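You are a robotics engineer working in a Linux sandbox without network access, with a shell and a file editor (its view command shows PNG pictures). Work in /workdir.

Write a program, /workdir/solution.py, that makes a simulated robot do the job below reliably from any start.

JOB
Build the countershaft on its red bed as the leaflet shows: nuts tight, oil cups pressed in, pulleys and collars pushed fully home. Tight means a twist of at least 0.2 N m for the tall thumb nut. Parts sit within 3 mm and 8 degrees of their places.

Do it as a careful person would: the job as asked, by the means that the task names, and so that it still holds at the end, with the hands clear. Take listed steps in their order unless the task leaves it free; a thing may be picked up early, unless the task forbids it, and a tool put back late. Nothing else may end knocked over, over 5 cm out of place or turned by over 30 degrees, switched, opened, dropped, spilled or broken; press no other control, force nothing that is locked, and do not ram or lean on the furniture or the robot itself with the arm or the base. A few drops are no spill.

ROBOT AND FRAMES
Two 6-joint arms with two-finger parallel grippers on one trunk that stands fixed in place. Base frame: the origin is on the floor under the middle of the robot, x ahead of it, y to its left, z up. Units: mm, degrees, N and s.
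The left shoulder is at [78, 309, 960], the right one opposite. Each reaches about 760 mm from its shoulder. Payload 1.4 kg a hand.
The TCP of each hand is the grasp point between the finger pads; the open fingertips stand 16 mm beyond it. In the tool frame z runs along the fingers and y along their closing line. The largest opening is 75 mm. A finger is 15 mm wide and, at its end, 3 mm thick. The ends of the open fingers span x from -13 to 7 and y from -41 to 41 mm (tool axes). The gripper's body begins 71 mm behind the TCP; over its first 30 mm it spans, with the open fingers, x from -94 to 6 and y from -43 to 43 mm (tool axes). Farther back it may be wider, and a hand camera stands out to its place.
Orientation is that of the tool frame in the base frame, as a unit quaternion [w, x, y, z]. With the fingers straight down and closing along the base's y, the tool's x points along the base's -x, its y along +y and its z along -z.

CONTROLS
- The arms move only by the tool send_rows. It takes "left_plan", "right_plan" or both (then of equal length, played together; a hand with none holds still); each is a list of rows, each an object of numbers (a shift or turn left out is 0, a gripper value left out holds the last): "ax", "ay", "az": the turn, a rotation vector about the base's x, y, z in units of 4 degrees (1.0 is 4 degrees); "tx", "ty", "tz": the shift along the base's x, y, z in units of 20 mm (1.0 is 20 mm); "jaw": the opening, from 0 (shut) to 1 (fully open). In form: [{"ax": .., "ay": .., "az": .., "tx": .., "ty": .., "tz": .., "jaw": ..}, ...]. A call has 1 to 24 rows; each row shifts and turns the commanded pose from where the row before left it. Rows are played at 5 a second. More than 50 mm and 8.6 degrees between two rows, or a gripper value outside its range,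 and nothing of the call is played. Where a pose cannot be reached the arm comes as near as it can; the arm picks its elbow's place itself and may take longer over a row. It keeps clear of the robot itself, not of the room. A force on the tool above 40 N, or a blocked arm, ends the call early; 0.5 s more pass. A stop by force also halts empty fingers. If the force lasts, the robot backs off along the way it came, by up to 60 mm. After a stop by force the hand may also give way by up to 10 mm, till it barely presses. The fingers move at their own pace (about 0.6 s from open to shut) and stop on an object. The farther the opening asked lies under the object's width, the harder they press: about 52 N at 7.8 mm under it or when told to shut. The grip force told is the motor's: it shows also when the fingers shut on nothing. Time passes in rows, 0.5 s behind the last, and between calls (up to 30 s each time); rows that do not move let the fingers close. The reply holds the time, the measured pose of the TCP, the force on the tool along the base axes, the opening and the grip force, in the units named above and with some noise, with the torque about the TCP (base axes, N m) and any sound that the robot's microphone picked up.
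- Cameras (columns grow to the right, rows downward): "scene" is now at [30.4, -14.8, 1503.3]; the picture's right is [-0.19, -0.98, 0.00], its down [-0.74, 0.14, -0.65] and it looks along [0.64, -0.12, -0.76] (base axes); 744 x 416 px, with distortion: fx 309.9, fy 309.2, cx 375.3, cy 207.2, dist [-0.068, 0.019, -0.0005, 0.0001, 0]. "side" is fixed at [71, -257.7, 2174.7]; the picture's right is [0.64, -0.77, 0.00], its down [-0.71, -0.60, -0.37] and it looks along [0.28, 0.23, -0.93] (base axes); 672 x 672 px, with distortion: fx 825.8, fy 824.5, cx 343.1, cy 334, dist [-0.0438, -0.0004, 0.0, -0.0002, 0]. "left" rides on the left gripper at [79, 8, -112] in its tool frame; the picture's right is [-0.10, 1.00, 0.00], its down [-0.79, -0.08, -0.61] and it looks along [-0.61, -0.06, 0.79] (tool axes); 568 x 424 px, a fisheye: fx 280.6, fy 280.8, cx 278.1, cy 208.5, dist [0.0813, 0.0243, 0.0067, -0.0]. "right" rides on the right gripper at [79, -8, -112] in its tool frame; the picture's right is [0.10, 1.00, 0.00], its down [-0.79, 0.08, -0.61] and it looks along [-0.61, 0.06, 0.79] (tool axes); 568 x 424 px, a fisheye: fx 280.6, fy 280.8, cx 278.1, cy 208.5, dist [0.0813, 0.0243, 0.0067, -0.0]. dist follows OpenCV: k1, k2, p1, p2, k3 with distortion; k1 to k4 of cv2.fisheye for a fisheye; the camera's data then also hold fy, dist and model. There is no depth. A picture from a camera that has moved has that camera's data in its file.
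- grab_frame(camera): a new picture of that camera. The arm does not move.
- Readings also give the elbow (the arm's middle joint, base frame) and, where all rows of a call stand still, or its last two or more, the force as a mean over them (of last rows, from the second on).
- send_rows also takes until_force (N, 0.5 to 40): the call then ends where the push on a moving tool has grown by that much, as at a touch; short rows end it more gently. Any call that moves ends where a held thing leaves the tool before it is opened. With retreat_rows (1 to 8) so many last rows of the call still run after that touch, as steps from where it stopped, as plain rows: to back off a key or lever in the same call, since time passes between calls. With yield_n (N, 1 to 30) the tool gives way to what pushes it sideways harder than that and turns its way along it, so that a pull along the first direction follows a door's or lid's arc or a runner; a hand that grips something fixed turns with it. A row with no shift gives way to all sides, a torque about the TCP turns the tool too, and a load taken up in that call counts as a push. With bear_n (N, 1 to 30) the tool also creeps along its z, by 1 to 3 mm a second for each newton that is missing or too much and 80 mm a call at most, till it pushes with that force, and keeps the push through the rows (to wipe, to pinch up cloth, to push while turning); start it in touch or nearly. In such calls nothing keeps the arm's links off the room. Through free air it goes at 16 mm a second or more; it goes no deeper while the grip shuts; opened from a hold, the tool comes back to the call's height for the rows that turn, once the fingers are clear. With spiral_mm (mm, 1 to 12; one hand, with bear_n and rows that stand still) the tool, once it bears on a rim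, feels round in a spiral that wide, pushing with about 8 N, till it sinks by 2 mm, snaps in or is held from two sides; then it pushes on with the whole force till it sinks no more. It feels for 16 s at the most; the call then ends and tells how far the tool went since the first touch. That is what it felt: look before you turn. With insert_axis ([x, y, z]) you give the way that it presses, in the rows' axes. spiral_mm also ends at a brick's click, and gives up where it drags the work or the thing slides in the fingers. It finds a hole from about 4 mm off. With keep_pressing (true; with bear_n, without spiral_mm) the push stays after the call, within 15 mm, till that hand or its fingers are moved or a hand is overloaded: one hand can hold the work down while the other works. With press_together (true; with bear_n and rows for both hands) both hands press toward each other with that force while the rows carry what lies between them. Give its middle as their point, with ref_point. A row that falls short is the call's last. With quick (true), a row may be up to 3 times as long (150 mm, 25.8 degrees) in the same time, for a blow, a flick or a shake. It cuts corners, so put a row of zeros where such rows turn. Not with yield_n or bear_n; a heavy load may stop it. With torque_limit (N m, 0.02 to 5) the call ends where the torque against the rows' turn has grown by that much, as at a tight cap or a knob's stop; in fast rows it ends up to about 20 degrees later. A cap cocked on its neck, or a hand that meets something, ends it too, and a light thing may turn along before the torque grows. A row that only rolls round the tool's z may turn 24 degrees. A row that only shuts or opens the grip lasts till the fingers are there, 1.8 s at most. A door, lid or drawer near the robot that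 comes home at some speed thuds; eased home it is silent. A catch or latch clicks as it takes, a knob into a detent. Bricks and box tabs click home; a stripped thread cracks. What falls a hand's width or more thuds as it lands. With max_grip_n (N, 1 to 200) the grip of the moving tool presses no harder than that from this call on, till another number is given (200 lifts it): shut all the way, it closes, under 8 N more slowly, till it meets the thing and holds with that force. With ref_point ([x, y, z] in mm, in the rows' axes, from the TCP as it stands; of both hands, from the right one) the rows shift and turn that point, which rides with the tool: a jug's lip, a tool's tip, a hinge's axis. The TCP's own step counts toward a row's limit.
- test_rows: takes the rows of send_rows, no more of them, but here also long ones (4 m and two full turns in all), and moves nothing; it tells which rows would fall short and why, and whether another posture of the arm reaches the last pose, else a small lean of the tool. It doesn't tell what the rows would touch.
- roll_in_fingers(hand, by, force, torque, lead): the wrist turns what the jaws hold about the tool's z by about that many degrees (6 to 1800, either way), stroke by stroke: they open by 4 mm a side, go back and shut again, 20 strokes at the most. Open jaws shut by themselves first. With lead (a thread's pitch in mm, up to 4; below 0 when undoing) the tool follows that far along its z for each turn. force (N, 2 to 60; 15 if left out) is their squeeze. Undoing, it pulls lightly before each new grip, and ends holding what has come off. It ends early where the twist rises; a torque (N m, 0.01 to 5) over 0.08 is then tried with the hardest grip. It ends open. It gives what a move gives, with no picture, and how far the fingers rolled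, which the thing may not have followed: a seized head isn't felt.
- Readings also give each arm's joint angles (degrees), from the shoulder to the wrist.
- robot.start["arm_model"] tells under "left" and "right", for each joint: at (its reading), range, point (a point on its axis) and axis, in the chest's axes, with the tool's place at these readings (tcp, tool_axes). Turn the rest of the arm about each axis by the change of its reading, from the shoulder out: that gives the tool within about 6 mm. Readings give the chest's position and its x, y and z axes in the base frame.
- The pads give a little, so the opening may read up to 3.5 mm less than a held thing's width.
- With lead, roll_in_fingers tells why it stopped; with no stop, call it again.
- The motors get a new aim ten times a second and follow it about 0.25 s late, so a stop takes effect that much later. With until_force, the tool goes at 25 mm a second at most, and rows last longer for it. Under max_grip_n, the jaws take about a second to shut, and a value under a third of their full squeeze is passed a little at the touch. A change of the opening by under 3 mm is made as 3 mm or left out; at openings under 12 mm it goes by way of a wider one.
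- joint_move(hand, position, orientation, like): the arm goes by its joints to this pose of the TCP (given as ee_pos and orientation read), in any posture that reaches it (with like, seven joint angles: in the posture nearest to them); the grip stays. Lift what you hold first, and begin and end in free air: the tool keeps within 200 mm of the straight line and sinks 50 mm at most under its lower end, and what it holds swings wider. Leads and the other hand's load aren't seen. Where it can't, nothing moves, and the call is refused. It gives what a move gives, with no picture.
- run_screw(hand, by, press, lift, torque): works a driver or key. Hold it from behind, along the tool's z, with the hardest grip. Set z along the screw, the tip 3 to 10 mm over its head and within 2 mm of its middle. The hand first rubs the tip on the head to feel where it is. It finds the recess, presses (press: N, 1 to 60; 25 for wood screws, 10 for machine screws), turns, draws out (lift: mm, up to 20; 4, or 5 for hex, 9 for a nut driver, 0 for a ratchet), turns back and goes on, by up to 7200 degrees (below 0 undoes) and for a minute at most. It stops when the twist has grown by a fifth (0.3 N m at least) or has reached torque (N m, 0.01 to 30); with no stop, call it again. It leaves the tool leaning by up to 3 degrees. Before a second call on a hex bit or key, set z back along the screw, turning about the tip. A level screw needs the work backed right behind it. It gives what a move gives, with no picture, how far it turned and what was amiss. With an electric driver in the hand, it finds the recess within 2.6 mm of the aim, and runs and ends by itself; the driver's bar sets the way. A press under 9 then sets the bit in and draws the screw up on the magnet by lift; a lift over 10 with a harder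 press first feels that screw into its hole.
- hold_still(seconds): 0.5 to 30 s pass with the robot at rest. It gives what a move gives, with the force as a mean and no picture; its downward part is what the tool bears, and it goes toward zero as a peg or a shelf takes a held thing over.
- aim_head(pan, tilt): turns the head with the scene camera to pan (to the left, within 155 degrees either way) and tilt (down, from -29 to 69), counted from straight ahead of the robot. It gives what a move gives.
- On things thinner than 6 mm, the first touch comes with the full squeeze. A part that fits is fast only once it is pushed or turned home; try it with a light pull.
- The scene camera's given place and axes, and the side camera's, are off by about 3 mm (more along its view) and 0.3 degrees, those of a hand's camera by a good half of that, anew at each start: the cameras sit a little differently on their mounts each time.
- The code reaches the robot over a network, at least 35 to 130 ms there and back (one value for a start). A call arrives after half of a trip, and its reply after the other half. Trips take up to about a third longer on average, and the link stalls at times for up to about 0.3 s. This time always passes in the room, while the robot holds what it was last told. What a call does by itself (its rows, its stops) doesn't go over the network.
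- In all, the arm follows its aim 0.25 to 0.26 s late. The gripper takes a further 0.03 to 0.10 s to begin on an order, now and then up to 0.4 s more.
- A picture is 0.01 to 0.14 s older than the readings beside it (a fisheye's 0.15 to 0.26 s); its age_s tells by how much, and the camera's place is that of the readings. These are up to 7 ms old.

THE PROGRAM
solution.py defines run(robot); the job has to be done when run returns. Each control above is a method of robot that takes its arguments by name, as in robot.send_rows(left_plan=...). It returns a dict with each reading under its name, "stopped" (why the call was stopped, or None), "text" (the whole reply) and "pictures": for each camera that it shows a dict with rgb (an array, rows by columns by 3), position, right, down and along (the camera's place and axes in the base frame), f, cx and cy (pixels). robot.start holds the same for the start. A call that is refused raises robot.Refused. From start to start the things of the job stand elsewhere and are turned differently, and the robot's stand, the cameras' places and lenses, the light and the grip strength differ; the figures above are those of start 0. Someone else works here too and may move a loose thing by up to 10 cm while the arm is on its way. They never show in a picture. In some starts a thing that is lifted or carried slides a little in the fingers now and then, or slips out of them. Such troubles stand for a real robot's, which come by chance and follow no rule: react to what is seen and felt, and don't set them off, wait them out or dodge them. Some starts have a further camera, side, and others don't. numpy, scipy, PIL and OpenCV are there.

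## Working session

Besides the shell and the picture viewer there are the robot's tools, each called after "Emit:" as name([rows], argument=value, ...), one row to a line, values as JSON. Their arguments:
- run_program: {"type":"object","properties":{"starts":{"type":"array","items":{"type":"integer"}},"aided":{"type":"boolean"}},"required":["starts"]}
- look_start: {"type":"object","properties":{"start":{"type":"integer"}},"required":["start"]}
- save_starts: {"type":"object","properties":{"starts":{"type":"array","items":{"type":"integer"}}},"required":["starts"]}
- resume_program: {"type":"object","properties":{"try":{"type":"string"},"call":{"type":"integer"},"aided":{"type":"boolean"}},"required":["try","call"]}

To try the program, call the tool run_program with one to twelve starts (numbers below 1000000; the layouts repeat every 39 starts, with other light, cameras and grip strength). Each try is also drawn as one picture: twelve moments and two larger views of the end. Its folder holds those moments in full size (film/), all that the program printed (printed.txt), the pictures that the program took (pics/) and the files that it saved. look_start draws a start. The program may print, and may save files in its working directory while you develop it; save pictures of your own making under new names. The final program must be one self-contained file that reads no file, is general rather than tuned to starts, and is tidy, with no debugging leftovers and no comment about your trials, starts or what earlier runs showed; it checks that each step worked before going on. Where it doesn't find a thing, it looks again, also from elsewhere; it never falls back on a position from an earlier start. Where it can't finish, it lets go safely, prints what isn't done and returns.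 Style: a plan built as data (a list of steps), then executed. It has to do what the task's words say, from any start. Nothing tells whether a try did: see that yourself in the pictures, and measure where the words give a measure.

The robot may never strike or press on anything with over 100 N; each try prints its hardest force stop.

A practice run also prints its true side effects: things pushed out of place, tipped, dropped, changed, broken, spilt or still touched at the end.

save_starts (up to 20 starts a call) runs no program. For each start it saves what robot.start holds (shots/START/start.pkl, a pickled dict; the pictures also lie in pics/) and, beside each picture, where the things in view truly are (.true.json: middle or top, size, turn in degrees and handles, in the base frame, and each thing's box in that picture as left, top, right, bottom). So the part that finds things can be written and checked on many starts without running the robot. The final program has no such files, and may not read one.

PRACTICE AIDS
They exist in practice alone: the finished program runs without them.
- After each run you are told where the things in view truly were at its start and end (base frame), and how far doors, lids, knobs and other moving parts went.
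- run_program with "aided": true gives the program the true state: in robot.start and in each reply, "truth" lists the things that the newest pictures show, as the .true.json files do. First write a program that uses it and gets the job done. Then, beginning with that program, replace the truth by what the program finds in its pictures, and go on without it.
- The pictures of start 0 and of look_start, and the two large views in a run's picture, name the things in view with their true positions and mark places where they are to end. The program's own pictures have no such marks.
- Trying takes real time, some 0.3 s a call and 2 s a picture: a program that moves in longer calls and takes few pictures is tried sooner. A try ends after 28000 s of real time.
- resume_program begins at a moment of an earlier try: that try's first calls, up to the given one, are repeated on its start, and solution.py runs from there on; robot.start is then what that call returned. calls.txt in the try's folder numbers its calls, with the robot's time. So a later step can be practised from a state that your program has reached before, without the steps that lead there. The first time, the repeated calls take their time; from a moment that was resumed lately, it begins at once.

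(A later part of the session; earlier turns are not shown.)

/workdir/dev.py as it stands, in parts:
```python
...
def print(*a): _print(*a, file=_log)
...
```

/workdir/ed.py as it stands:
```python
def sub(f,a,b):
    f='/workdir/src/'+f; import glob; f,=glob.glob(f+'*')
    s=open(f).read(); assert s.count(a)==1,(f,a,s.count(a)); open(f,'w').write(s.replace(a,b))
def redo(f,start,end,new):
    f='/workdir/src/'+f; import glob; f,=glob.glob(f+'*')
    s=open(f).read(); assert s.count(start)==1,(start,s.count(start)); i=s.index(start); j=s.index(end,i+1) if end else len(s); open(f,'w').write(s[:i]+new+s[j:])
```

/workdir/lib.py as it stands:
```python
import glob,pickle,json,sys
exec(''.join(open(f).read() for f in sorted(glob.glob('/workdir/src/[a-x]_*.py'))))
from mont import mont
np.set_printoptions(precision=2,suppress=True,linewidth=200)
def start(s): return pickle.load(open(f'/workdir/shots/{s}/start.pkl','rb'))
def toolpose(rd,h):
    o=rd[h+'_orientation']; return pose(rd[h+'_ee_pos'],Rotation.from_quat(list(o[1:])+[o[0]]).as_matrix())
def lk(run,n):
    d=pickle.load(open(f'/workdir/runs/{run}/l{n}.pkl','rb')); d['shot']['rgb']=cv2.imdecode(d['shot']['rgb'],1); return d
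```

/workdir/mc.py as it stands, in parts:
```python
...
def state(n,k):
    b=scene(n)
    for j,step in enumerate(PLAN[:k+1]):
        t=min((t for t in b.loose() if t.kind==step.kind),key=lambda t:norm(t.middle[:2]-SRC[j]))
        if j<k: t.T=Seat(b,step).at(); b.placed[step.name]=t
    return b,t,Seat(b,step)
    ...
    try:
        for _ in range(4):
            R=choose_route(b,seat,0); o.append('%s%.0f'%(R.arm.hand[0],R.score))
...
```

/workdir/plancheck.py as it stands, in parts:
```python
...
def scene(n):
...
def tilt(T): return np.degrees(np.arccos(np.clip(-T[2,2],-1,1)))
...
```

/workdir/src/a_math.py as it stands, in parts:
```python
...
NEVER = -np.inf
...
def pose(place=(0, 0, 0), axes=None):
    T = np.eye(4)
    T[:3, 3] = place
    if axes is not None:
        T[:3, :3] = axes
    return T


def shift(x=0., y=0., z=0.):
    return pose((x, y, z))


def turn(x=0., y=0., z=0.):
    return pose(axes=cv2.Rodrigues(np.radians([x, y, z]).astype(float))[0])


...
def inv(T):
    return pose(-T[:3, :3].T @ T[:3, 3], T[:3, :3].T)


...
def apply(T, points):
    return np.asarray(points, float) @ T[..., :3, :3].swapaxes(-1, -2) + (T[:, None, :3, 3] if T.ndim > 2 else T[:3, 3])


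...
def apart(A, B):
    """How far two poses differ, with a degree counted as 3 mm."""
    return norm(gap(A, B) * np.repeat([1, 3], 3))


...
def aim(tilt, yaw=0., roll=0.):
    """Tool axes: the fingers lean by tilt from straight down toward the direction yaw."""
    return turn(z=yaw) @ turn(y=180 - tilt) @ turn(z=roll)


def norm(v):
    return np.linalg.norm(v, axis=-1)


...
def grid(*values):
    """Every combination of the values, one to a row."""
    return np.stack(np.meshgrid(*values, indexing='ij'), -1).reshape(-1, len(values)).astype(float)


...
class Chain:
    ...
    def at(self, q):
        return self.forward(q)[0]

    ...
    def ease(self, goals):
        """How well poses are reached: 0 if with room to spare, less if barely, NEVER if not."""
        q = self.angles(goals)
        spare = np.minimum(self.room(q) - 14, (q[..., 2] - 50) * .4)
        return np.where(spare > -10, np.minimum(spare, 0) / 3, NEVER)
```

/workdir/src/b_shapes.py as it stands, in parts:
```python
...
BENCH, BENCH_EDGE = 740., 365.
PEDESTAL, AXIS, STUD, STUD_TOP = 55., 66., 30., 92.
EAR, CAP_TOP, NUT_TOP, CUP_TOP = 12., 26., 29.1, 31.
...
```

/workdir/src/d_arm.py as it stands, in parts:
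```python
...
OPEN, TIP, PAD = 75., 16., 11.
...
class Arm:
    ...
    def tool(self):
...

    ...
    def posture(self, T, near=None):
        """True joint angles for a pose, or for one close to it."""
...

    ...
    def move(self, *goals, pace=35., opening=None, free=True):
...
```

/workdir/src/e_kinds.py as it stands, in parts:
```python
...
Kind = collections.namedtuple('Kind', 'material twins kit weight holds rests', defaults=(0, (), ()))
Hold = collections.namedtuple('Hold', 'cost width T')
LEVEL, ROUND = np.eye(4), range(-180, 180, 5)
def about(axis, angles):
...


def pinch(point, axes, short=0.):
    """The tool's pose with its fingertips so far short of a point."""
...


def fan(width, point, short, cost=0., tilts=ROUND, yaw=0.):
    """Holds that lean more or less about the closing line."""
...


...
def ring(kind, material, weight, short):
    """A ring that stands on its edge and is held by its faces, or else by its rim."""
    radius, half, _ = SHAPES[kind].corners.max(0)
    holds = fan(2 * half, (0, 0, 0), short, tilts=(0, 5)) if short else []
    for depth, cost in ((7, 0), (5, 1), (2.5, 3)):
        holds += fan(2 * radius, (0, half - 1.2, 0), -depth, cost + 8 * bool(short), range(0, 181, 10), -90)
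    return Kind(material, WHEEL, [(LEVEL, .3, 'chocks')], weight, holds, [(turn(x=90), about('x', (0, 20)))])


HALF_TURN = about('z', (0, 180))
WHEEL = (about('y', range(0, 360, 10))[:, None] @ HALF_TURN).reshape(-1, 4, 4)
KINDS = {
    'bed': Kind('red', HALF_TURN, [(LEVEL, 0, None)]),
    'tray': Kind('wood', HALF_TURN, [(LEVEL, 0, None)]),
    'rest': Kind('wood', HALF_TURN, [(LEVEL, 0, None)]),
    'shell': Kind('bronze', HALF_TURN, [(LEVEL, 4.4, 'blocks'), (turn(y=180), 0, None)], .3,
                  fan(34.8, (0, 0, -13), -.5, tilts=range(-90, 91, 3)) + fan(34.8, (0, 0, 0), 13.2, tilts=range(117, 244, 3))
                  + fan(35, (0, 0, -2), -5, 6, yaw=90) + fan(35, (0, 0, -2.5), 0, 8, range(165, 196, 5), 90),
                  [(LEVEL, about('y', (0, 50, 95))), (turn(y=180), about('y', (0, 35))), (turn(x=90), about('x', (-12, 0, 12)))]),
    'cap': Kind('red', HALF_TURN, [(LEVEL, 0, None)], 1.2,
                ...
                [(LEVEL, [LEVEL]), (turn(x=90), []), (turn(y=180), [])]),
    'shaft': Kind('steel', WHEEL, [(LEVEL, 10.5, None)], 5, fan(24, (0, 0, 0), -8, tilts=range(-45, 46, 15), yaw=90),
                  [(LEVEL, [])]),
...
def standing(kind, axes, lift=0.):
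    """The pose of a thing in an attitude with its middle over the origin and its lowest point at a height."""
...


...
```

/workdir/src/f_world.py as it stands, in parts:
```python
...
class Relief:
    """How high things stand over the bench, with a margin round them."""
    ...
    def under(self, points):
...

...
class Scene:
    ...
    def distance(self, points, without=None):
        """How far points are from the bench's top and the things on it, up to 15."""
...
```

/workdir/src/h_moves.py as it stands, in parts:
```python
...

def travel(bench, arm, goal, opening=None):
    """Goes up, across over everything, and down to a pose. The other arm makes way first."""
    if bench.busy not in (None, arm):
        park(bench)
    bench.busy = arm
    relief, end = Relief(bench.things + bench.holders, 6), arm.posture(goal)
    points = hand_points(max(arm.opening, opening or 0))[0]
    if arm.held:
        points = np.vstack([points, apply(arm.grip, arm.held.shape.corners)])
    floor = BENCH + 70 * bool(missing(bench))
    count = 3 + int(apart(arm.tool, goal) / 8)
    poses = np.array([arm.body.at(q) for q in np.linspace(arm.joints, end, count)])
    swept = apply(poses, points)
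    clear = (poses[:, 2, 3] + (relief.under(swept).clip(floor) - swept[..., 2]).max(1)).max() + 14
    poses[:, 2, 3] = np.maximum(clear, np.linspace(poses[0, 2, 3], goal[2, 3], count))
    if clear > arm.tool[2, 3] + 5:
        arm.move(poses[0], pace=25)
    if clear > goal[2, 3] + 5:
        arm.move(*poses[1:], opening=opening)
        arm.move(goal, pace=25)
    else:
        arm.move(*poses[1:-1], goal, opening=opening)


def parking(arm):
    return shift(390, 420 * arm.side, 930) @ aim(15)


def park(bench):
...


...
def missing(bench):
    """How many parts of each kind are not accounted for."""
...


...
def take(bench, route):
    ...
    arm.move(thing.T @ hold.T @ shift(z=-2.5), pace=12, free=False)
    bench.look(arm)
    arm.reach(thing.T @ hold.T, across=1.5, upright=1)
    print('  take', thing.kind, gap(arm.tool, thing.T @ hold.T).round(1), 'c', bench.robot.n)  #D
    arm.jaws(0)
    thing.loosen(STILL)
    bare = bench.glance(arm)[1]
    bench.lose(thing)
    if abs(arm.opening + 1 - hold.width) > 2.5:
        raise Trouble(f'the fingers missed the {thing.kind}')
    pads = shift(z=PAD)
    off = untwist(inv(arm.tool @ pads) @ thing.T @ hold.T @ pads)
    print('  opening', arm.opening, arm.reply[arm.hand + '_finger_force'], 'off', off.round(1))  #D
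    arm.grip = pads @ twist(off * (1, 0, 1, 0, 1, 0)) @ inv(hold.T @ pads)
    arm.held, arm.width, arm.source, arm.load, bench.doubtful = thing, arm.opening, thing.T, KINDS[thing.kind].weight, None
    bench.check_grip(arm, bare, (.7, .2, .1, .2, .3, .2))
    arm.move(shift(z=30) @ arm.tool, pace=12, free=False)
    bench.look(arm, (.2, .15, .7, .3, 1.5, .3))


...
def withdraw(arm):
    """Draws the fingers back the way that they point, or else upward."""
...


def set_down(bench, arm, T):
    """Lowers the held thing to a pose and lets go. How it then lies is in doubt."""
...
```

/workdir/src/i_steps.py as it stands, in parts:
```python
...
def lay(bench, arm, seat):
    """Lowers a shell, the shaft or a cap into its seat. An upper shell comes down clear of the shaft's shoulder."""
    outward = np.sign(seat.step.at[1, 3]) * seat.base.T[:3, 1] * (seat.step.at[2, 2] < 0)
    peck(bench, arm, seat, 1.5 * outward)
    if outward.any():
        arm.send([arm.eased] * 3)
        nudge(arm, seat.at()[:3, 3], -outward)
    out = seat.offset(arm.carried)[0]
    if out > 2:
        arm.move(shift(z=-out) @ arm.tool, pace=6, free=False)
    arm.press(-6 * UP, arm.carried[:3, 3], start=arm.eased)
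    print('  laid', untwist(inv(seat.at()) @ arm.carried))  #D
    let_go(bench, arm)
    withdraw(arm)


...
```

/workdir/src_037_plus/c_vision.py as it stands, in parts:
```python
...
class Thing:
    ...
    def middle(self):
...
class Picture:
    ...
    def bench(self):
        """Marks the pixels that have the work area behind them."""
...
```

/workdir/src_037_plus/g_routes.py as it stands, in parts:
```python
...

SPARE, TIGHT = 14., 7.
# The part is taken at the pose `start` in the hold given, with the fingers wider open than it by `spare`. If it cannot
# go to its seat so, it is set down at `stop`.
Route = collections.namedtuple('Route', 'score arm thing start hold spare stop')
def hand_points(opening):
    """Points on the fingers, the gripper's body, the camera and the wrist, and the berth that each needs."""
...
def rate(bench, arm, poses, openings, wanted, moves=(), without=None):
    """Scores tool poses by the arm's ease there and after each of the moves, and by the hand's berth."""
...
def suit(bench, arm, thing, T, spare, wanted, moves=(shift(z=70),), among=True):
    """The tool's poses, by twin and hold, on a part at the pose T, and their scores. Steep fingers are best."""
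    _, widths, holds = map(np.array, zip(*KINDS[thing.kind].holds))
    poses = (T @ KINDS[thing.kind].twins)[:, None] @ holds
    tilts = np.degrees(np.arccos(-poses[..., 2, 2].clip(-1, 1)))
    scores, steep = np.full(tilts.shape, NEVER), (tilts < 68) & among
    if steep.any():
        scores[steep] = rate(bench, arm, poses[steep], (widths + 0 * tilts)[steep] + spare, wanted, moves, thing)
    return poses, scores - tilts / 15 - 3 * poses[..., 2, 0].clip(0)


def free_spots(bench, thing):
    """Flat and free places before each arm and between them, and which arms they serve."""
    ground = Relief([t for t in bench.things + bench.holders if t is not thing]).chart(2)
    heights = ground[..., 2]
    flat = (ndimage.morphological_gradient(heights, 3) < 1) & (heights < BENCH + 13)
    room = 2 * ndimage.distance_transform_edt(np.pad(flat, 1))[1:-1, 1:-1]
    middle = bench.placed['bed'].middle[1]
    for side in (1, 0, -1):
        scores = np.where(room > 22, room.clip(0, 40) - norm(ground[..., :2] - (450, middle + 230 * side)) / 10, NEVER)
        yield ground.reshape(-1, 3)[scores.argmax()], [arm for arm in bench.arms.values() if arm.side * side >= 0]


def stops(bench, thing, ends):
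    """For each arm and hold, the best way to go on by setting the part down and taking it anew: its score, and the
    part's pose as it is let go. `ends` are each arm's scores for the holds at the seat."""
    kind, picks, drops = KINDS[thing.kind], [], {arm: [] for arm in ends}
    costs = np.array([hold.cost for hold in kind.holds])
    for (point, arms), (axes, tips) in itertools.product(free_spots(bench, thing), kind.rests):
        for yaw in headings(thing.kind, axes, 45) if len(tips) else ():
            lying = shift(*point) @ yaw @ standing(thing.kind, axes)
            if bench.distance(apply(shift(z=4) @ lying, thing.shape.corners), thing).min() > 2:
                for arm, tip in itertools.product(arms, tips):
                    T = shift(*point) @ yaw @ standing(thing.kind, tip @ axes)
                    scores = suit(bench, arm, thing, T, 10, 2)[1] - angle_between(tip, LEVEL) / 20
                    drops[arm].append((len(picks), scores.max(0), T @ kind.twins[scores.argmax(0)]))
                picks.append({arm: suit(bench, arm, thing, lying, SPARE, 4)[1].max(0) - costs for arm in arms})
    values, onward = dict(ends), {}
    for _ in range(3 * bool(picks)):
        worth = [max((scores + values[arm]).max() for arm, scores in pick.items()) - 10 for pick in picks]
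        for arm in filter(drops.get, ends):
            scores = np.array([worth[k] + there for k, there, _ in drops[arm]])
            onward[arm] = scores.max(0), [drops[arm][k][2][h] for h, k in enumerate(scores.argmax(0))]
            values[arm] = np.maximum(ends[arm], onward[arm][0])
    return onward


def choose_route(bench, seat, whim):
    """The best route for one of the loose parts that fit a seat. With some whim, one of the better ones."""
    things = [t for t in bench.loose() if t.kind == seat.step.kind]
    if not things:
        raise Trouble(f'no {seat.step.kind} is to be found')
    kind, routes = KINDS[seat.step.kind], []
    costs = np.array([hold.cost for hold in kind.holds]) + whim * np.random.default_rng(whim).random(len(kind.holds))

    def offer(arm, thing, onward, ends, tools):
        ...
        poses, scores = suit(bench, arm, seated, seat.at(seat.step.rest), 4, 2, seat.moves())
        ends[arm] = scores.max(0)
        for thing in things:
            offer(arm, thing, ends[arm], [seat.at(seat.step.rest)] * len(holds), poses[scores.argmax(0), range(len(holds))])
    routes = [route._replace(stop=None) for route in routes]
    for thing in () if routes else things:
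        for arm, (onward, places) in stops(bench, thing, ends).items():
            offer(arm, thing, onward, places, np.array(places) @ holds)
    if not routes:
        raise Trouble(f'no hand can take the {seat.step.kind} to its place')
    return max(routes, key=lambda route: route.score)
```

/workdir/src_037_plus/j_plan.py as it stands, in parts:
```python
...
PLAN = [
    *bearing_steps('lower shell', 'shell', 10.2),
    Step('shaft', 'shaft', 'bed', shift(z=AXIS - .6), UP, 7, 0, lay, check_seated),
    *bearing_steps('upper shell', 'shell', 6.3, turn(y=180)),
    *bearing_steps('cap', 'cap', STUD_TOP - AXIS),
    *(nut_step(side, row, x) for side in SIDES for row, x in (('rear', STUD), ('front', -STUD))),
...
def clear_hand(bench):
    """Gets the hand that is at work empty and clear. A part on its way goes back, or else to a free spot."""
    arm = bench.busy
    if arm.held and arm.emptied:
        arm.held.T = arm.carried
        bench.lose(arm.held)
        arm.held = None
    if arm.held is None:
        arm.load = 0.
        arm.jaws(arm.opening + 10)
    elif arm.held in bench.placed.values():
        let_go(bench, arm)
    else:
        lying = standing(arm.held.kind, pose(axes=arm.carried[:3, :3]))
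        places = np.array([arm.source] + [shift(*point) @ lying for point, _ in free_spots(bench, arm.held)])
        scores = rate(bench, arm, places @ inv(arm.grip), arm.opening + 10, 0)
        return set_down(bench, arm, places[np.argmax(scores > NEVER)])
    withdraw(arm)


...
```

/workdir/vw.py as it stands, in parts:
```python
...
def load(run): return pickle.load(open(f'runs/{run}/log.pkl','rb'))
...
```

```bash
cd /workdir; cat > mcf.py <<'E'
import sys; pat=sys.argv[1:]; sys.argv=['',0,0]
from mc import *
for f in sorted(glob.glob('v/fail_*.pkl')):
    n,k,T=pickle.load(open(f,'rb'))
    if pat and PLAN[k].kind.split()[-1] not in pat: continue
    b,t,seat=state(n,k); t.T=T; t0=time.time()
    b.things=[x for x in b.things if x is t or x.kind!=t.kind or x in b.placed.values()]
    pick=[suit(b,a,t,T,TIGHT,4)[1].max().round() for a in b.arms.values()]
    try: R=choose_route(b,seat,0); res='ok %.0f'%R.score
    except Trouble: res='FAIL'
    builtins.print(res,f[7:-4],t.kind,'up',T[2,:3].round(1),'k',k,'n',n,t.middle.round(),apply(inv(b.placed['bed'].T),t.middle).round()[:2],'pick',*pick,'spots',*[p.round()[:2] for p,_ in free_spots(b,t)][:3*(max(pick)>NEVER and res=='FAIL')],'%.0fs'%(time.time()-t0),flush=True)
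E
export OMP_NUM_THREADS=1; (python3 mcf.py cup nut spacer pulley collar > v/f1.txt & python3 mcf.py shell > v/f2.txt; wait); cat v/f1.txt v/f2.txt | sed 's/ \+/ /g; s/\. / /g; s/\.\]/]/g'
```

```text
FAIL 1_14 spacer up [0 1 0] k 13 n 5 [558 228 756] [-156 128] pick 0.0 -inf spots [519 236] [535 66] [ 519 -176] 3s
FAIL 1_21 oil cup up [0 1 0.2] k 11 n 32 [666 194 760] [ 2 196] pick -inf -inf spots 16s
FAIL 1_24 oil cup up [0 1 0] k 12 n 10 [ 619 -125 760] [ -12 -141] pick -inf -inf spots 17s
FAIL 1_38 oil cup up [0 1 0] k 11 n 19 [645 242 760] [-12 192] pick -inf -inf spots 14s
FAIL 1_47 oil cup up [ 0 0 -1] k 11 n 2 [622 146 755] [ 15 125] pick -inf -inf spots 16s
FAIL 1_59 oil cup up [ 0 0 -1] k 11 n 25 [611 165 755] [ 46 123] pick -inf -inf spots 14s
FAIL 1_74 vee pulley up [0 1 0] k 14 n 5 [616 242 761] [-112 168] pick -2.0 -inf spots [519 236] [535 66] [ 519 -176] 2s
FAIL 1_84 collar up [0 1 0] k 16 n 5 [668 274 758] [-82 222] pick -3.0 -inf spots [519 236] [535 66] [ 519 -176] 2s
FAIL 1_91 collar up [0 1 0] k 16 n 18 [659 301 758] [-120 227] pick -3.0 -inf spots [519 236] [529 52] [ 519 -176] 2s
FAIL 2_114 oil cup up [0 1 0] k 12 n 22 [586 -85 749] [ -5 -135] pick -inf -inf spots 14s
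FAIL 2_15 nut up [0 1 0.3] k 7 n 22 [614 161 751] [-58 107] pick -inf -inf spots 13s
FAIL 2_5 collar up [0 1 0] k 16 n 18 [696 184 758] [-26 148] pick -3.0 -inf spots [519 236] [529 52] [ 519 -176] 2s
FAIL 2_59 collar up [0 1 0] k 16 n 14 [690 132 746] [ 95 131] pick -inf -inf spots 3s
FAIL 2_81 oil cup up [ 0 0 -1] k 11 n 36 [645 162 755] [-11 153] pick -inf -inf spots 14s
FAIL 2_84 collar up [0 1 0] k 17 n 25 [ 675 -146 758] [ -49 -180] pick -inf -3.0 spots [519 236] [561 -42] [ 519 -176] 2s
FAIL 2_91 collar up [0 1 0] k 16 n 5 [658 296 758] [-102 236] pick -3.0 -inf spots [519 236] [535 66] [ 519 -176] 2s
FAIL 1_25 shell up [0 1 0] k 4 n 6 [563 -78 757] [ -81 -113] pick -inf -2.0 spots [521 226] [427 48] [ 521 -166] 4s
FAIL 1_30 shell up [0 0 1] k 4 n 9 [ 537 -130 760] [ -85 -136] pick -inf -1.0 spots [521 226] [427 -38] [ 521 -166] 4s
FAIL 1_33 shell up [0 1 0] k 3 n 16 [514 216 769] [-59 183] pick -0.0 -inf spots [521 226] [421 56] [ 521 -166] 3s
FAIL 1_50 shell up [-0 0 -1] k 0 n 1 [579 132 749] [-16 120] pick -inf -inf spots 3s
FAIL 1_54 shell up [0 0 1] k 4 n 7 [543 -90 749] [ -46 -127] pick -10.0 -2.0 spots [521 226] [427 0] [ 521 -166] 4s
FAIL 1_56 shell up [0 0 1] k 4 n 35 [ 548 -132 760] [ -98 -143] pick -4.0 -4.0 spots [521 226] [433 -18] [ 521 -166] 4s
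FAIL 1_62 shell up [0 0 1] k 0 n 18 [677 154 749] [-27 112] pick -inf -inf spots 3s
FAIL 1_8 shell up [0 1 0] k 1 n 12 [503 -93 757] [-125 -135] pick -inf -7.0 spots [521 226] [523 46] [ 521 -166] 3s
FAIL 1_88 shell up [0 1 0] k 0 n 13 [622 149 757] [ 24 108] pick -inf -inf spots 3s
FAIL 1_90 shell up [0 0 1] k 4 n 13 [ 525 -178 760] [ -67 -220] pick -inf -0.0 spots [521 226] [475 40] [ 521 -166] 4s
FAIL 2_0 shell up [0 0 1] k 4 n 32 [ 543 -163 760] [ -32 -181] pick -4.0 -1.0 spots [521 226] [421 4] [ 521 -166] 4s
FAIL 2_106 shell up [0 1 0] k 3 n 37 [548 199 769] [-37 202] pick -1.0 -inf spots [521 226] [433 -62] [ 521 -166] 4s
FAIL 2_119 shell up [0 1 0] k 4 n 35 [ 499 -137 769] [-148 -144] pick -inf -0.0 spots [521 226] [433 -18] [ 521 -166] 4s
FAIL 2_121 shell up [0 0 1] k 3 n 24 [578 184 760] [-68 159] pick -4.0 -inf spots [521 226] [523 86] [ 521 -166] 3s
FAIL 2_13 shell up [0 0 1] k 1 n 23 [467 -93 749] [-153 -82] pick -inf -inf spots 4s
FAIL 2_130 shell up [0 0 1] k 4 n 36 [ 532 -123 760] [ -47 -151] pick -inf -0.0 spots [521 226] [533 78] [ 521 -166] 3s
FAIL 2_25 shell up [0 0 1] k 3 n 8 [555 151 749] [-68 136] pick -1.0 -4.0 spots [521 226] [421 14] [ 521 -166] 4s
FAIL 2_39 shell up [0 1 0] k 3 n 11 [528 187 769] [-70 129] pick -1.0 -5.0 spots [521 226] [455 46] [ 521 -166] 3s
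FAIL 2_42 shell up [0 1 0] k 3 n 1 [537 223 769] [-22 219] pick -1.0 -inf spots [521 226] [425 40] [ 521 -166] 4s
FAIL 2_43 shell up [-0 0 -1] k 1 n 9 [647 -2 764] [23 -7] pick -inf -inf spots 4s
FAIL 2_6 shell up [0 1 0] k 1 n 19 [599 36 773] [-33 -19] pick -inf -inf spots 3s
FAIL 2_75 shell up [0 0 1] k 3 n 16 [530 140 749] [-64 106] pick -4.0 -4.0 spots [521 226] [421 56] [ 521 -166] 4s
FAIL 2_92 shell up [0 1 0] k 4 n 30 [571 -91 757] [ -42 -149] pick -inf -inf spots 3s
FAIL 2_93 shell up [0 1 0] k 0 n 19 [570 189 769] [-81 130] pick -1.0 -inf spots [521 226] [543 -60] [ 521 -166] 3s
```

```bash
cd /workdir; cat > t33.py <<'E'
import sys; sys.argv=['',0,0]
from mc import *
b=scene(2); a=b.arms['left']
for y in (300,200,146,80,0):
    o=[]
    for tilt_ in (0,20,30,40,45,50,55,60):
        X=np.arange(400,800,5.); best=0
        for yaw in range(-50,20,10):
            e=a.body.ease(np.array([pinch((x,y,750),aim(tilt_,yaw),-3) for x in X])); best=max(best,X[e>NEVER].max() if (e>NEVER).any() else 0)
        o.append(int(best))
    print(y,o)
for f in ('1_47','1_50','2_13','2_92'):
    n,k,T=pickle.load(open(f'v/fail_{f}.pkl','rb')); b,t,seat=state(n,k); t.T=T
    for a in b.arms.values():
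        _,w,H=map(np.array,zip(*KINDS[t.kind].holds)); P=((T@KINDS[t.kind].twins)[:,None]@H); W=(w+0*P[...,0,0]).ravel(); P=P.reshape(-1,4,4); ok=(a.body.ease(P)>NEVER)&(-P[:,2,2]>.37); ok2=ok&(a.body.ease(shift(z=70)@P)>NEVER)
        r=[]
        for p,w in zip(P[ok2],W[ok2]):
            pts,berth=hand_points(w+7); d=b.distance(apply(p,pts),t)-berth; r.append((d.min().round(1),round(tilt(p)),pts[d.argmin()].round().tolist(),apply(p,pts[d.argmin()]).round().tolist()))
        print(f,t.kind,t.middle.round(),a.hand,ok.sum(),ok2.sum(),sorted(r)[-2:])
E
python3 t33.py
```

```text
300 [560, 635, 675, 720, 735, 755, 770, 785]
200 [545, 625, 670, 710, 730, 745, 765, 775]
146 [525, 610, 655, 700, 720, 735, 755, 765]
80 [500, 590, 635, 680, 700, 720, 735, 750]
0 [460, 550, 600, 645, 665, 685, 705, 720]
1_47 oil cup [622. 146. 755.] left 161 150 [(np.float64(-1.7), 50, [-35.0, -19.0, -25.0], [603.0, 139.0, 802.0]), (np.float64(0.0), 50, [96.0, -21.0, -112.0], [540.0, 282.0, 758.0])]
1_47 oil cup [622. 146. 755.] right 12 12 [(np.float64(-15.8), 60, [96.0, -21.0, -112.0], [512.0, 32.0, 730.0]), (np.float64(-15.8), 60, [96.0, -21.0, -112.0], [545.0, 7.0, 730.0])]
1_50 shell [579. 132. 749.] left 44 40 [(np.float64(-2.3), 33, [7.0, -40.0, -40.0], [571.0, 74.0, 794.0]), (np.float64(-1.3), 36, [-13.0, -40.0, -40.0], [582.0, 82.0, 804.0])]
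1_50 shell [579. 132. 749.] right 8 7 [(np.float64(-6.0), 51, [62.0, -21.0, -112.0], [478.0, 21.0, 781.0]), (np.float64(-6.0), 54, [8.0, 44.0, -50.0], [498.0, 122.0, 780.0])]
2_13 shell [467. -93. 749.] left 25 23 [(np.float64(0.0), 39, [6.0, -24.0, 16.0], [458.0, -116.0, 740.0]), (np.float64(0.0), 42, [6.0, -24.0, 16.0], [458.0, -116.0, 740.0])]
2_13 shell [467. -93. 749.] right 43 41 [(np.float64(0.0), 39, [6.0, -24.0, 16.0], [458.0, -116.0, 740.0]), (np.float64(0.0), 42, [6.0, -24.0, 16.0], [458.0, -116.0, 740.0])]
2_92 shell [571. -91. 757.] left 5 5 [(np.float64(-5.0), 50, [6.0, 43.0, -100.0], [575.0, 2.0, 824.0]), (np.float64(-4.1), 45, [-18.0, 42.0, -45.0], [600.0, -54.0, 809.0])]
2_92 shell [571. -91. 757.] right 0 0 []
```

```bash
cd /workdir; python3 - <<'E'
from ed import *
sub('e',"""holds, [(turn(x=90), about('x', (0, 20)))])""","""holds,
                [(turn(x=90), about('x', (0, 20))), (LEVEL, about('x', (-10, 0, 10)))])


def cap_holds():
    \"\"\"By the hump's ends; upside down by an ear's ends; on its side by an ear's top and bottom.\"\"\"
    holds = fan(28, (0, 0, 19), -4, 4)
    for side in (-1, 0, 1):
        holds += fan(28, (11 * side, 0, 0), 19.5, 2.75 * abs(side), range(-69, 70, 3))
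    for x in (-STUD, STUD):
        holds += fan(28, (x, 0, 5), -3, 6, range(120, 241, 10))
        holds += [Hold(6, EAR, turn(x=-90) @ pinch((x, -EAR / 2, 8), aim(*lean), -3)) for lean in grid(range(-45, 46, 15), (0, 180))]
    return holds""")
redo('e',"""                  [(LEVEL, about('y', (0, 50, 95)))""","""    'shaft': Kind""","""                  [(LEVEL, [*about('y', (0, 50, 95)), *TOPPLE]), (turn(y=180), [*about('y', (0, 35)), *TOPPLE]),
                   (turn(x=90), about('x', (-12, 0, 12)))]),
    'cap': Kind('red', HALF_TURN, [(LEVEL, 0, None)], 1.2, cap_holds(),
                [(LEVEL, [LEVEL, *TOPPLE]), (turn(x=90), about('x', (0, 35))), (turn(y=180), [])]),
""")
sub('e',"HALF_TURN = about('z', (0, 180))","HALF_TURN, TOPPLE = about('z', (0, 180)), about('x', (-42, 42))")
sub('g',"(tilts < 68) & among","(tilts < 68) & (poses[..., 2, :] @ LENS > BENCH + 10) & among")
sub('g',"SPARE, TIGHT = 14., 7.\n","SPARE, TIGHT = 14., 7.\nLENS = np.array([79, 0, -112, 1])\n")
redo('g',"    for side in (1, 0, -1):\n","def stops(","""    for x, side in ((450, 1), (520, 1), (450, 0), (450, -1), (520, -1)):
        scores = np.where(room > 22, room.clip(0, 34) - norm((ground[..., :2] - (x, middle + 230 * side)) / (4, 10)), NEVER)
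        yield ground.reshape(-1, 3)[scores.argmax()], [arm for arm in bench.arms.values() if arm.side * side >= 0]


def resting_place(bench, arm, thing, hold):
    \"\"\"The best free place for an arm to set a thing down in the attitude that it has.\"\"\"
    lying = standing(thing.kind, pose(axes=thing.T[:3, :3]))
    places = np.array([shift(*point) @ yaw @ lying for point, _ in free_spots(bench, thing) for yaw in about('z', range(0, 360, 15))])
    room = bench.distance(apply(shift(z=4) @ places, thing.shape.corners), thing).min(1)
    return places[np.argmax(rate(bench, arm, places @ hold.T, hold.width + 10, 6, without=thing) + 5 * room)]


""")
sub('g',"def choose_route(",'''def fetches(bench, thing, whim):
    """Routes that only bring a part out to a free place, held in any way that will do."""
    options = grid(range(10, 61, 5), range(-110, 111, 10), range(-60, 61, 15), (-5, -2))
    poses = np.array([pinch(thing.middle, aim(*lean), short) for *lean, short in options])
    spans = (apply(thing.T, thing.shape.corners) - thing.middle) @ poses[:, :3, 1].T
    poses[:, :3, 3] += poses[:, :3, 1] * (spans.min(0) + spans.max(0))[:, None] / 2
    widths = 2 * np.ceil(np.ptp(spans, axis=0) / 2)
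    costs = widths / 2 + 25 * np.abs(poses[:, 2, 1]) + options[:, 3] + whim * np.random.default_rng(whim).random(len(poses))
    for arm in bench.arms.values():
        scores = rate(bench, arm, poses, widths + TIGHT, 3, [shift(z=70)], thing) - np.where(widths + TIGHT < OPEN, costs, np.inf)
        if scores.max() > NEVER:
            hold = Hold(0, widths[scores.argmax()], inv(thing.T) @ poses[scores.argmax()])
            yield Route(scores.max(), arm, thing, thing.T, hold, TIGHT, resting_place(bench, arm, thing, hold))


def choose_route(''')
sub('g',"""    if not routes:
        raise""","""    routes = routes or [route for thing in things for route in fetches(bench, thing, whim)]
    if not routes:
        raise""")
redo('j',"        lying = standing(","    withdraw(arm)","""        arm.held.T = arm.carried
        back = rate(bench, arm, arm.source[None] @ inv(arm.grip), arm.opening + TIGHT, 0)[0] > NEVER
        return set_down(bench, arm, arm.source if back else resting_place(bench, arm, arm.held, Hold(0, arm.opening, inv(arm.grip))))
""")
sub('h',"    if abs(arm.opening + 1 - hold.width) > 2.5:","    if arm.opening < 4 or route.stop is None and abs(arm.opening + 1 - hold.width) > 2.5:")
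redo('h',"def travel(","def parking(",'''def bulk(arm, opening):
    """Points on the hand and on what it holds."""
    return np.vstack([hand_points(opening)[0]] + ([apply(arm.grip, arm.held.shape.corners)] if arm.held else []))


def uncovered(bench, T, points):
    """The nearest pose, back along the fingers, in which no point of the hand is under the shaft or what is on it."""
    roof = Relief([t for t in bench.placed.values() if KINDS[t.kind].twins is WHEEL], 5)
    poses = np.array([T @ shift(z=-back) for back in range(0, 101, 10)])
    swept = apply(poses, points)
    return poses[((roof.under(swept) > BENCH) & (swept[..., 2] < BENCH + AXIS - 10)).any(1).argmin()]


def travel(bench, arm, goal, opening=None):
    """Goes up, across over everything, and down to a pose. The other arm makes way first."""
    if bench.busy not in (None, arm):
        park(bench)
    bench.busy, points = arm, bulk(arm, max(arm.opening, opening or 0))
    start, end = uncovered(bench, arm.tool, points), uncovered(bench, goal, points)
    if apart(arm.tool, start) > 5:
        arm.move(start, pace=12, free=False)
    relief, floor = Relief(bench.things + bench.holders, 6), BENCH + 70 * bool(missing(bench))
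    count = 3 + int(apart(start, end) / 8)
    poses = np.array([arm.body.at(q) for q in np.linspace(arm.joints, arm.posture(end), count)])
    swept = apply(poses, points)
    clear = (poses[:, 2, 3] + (relief.under(swept).clip(floor) - swept[..., 2]).max(1)).max() + 14
    poses[:, 2, 3] = np.maximum(clear, np.linspace(poses[0, 2, 3], end[2, 3], count))
    if clear > arm.tool[2, 3] + 5:
        arm.move(poses[0], pace=25)
    if apart(poses[-1], goal) > 5:
        arm.move(*poses[1:], opening=opening)
        arm.move(end, goal, pace=25)
    else:
        arm.move(*poses[1:-1], goal, opening=opening)


''')
sub('h',"    arm.move(shift(z=30) @ arm.tool, pace=12, free=False)\n","""    clear = uncovered(bench, arm.tool, bulk(arm, arm.opening))
    arm.move(clear, shift(z=30) @ clear, pace=12, free=False)
""")
sub('j',"for _ in range(4):","for _ in range(5):")
E
sed -i "s/res='ok %.0f'%R.score/res=('FETCH' if R.hold.cost==0 and R.spare==TIGHT and R.stop is not None and R.start is t.T else 'ok')+' %.0f'%R.score/" mcf.py
export OMP_NUM_THREADS=1; (python3 mcf.py cup nut spacer pulley collar > v/f1.txt 2>&1 & python3 mcf.py shell cap > v/f2.txt 2>&1; wait); cat v/f1.txt v/f2.txt | sed 's/ \+/ /g; s/\. / /g; s/\.\]/]/g' | grep -v "^ok"; grep -c "^ok" v/f[12].txt
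```

```text
FETCH -15 1_21 oil cup up [0 1 0.2] k 11 n 32 [666 194 760] [ 2 196] pick -inf -inf spots 25s
FETCH -11 1_24 oil cup up [0 1 0] k 12 n 10 [ 619 -125 760] [ -12 -141] pick -inf -inf spots 26s
FETCH -14 1_38 oil cup up [0 1 0] k 11 n 19 [645 242 760] [-12 192] pick -inf -inf spots 25s
FETCH -10 1_47 oil cup up [ 0 0 -1] k 11 n 2 [622 146 755] [ 15 125] pick -inf -inf spots 26s
FETCH -9 1_59 oil cup up [ 0 0 -1] k 11 n 25 [611 165 755] [ 46 123] pick -inf -inf spots 26s
FETCH -11 2_114 oil cup up [0 1 0] k 12 n 22 [586 -85 749] [ -5 -135] pick -inf -inf spots 26s
FETCH -20 2_15 nut up [0 1 0.3] k 7 n 22 [614 161 751] [-58 107] pick -inf -inf spots 24s
FETCH -20 2_59 collar up [0 1 0] k 16 n 14 [690 132 746] [ 95 131] pick -inf -inf spots 17s
FETCH -8 2_81 oil cup up [ 0 0 -1] k 11 n 36 [645 162 755] [-11 153] pick -inf -inf spots 25s
FETCH -16 1_15 cap up [-0 0 -1] k 6 n 7 [ 581 -138 764] [ 7 -160] pick -inf -inf spots 4s
FETCH -18 1_28 cap up [0 1 0] k 5 n 13 [614 221 765] [ 15 181] pick -inf -inf spots 3s
FETCH -15 1_50 shell up [-0 0 -1] k 0 n 1 [579 132 749] [-16 120] pick -inf -inf spots 8s
FAIL 1_62 shell up [0 0 1] k 0 n 18 [677 154 749] [-27 112] pick -inf -inf spots 7s
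FETCH -11 1_88 shell up [0 1 0] k 0 n 13 [622 149 757] [ 24 108] pick -inf -inf spots 8s
FETCH -17 2_104 cap up [0 0 1] k 5 n 26 [587 201 764] [ 2 154] pick -inf -inf spots 3s
FETCH -31 2_109 cap up [0 0 1] k 5 n 19 [684 210 764] [ 30 165] pick -inf -inf spots 3s
FETCH -27 2_118 cap up [0 1 0] k 6 n 2 [ 653 -152 765] [ 15 -175] pick -inf -inf spots 2s
FETCH -19 2_13 shell up [0 0 1] k 1 n 23 [467 -93 749] [-153 -82] pick -inf -inf spots 10s
FETCH -18 2_2 cap up [0 1 0] k 6 n 16 [ 642 -132 765] [ -31 -187] pick -inf -inf spots 2s
FAIL 2_43 shell up [-0 0 -1] k 1 n 9 [647 -2 764] [23 -7] pick -inf -inf spots 8s
FETCH -4 2_6 shell up [0 1 0] k 1 n 19 [599 36 773] [-33 -19] pick -inf -inf spots 8s
FETCH -14 2_8 cap up [0 0 1] k 5 n 14 [585 254 764] [-16 248] pick -inf -inf spots 3s
FETCH -20 2_82 cap up [-0 0 -1] k 5 n 22 [654 184 764] [-28 142] pick -inf -inf spots 2s
FETCH -5 2_92 shell up [0 1 0] k 4 n 30 [571 -91 757] [ -42 -149] pick -inf -inf spots 9s
v/f1.txt:7
v/f2.txt:24
```

```bash
cd /workdir && ls && wc -l src/*.py && cat mk.sh x8.py
```

```text
__pycache__
ba.py
ba0.pkl
ba1.pkl
ba2.pkl
ba2.py
beds.npy
crop.py
ctx.sh
dev.py
ed.py
explib.py
fing.py
geo.py
hc.py
hold
kin.py
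lib.py
mc.py
mcf.py
mk.sh
models.py
mont.py
off.py
pics
pk.sh
plancheck.py
r9.npy
rr.sh
runs
shots
solution.py
src
src_037_plus
src_v1
src_v2
st.py
start0
t.py
t2.py
t3.py
t30.py
t31.py
t32.py
t33.py
t4.py
t5.py
t6.py
t7.py
t8.py
t9.py
v
vw.py
x1.py
x10.py
x11.py
x12.py
x13.py
x14.py
x2.py
x20.py
x3.py
x4.py
x5.py
x6.py
x7.py
x8.py
x9.py
xc.py
  191 src/a_math.py
  191 src/b_shapes.py
  260 src/c_vision.py
  228 src/d_arm.py
   91 src/e_kinds.py
  194 src/f_world.py
  140 src/g_routes.py
  300 src/h_moves.py
  258 src/i_steps.py
  113 src/j_plan.py
 1966 total
#!/bin/bash
cd /workdir; cat src/[a-x]_*.py dev.py xc.py $1 > solution.py; python3 -m py_compile solution.py
def run(robot): go(setup(robot))
```

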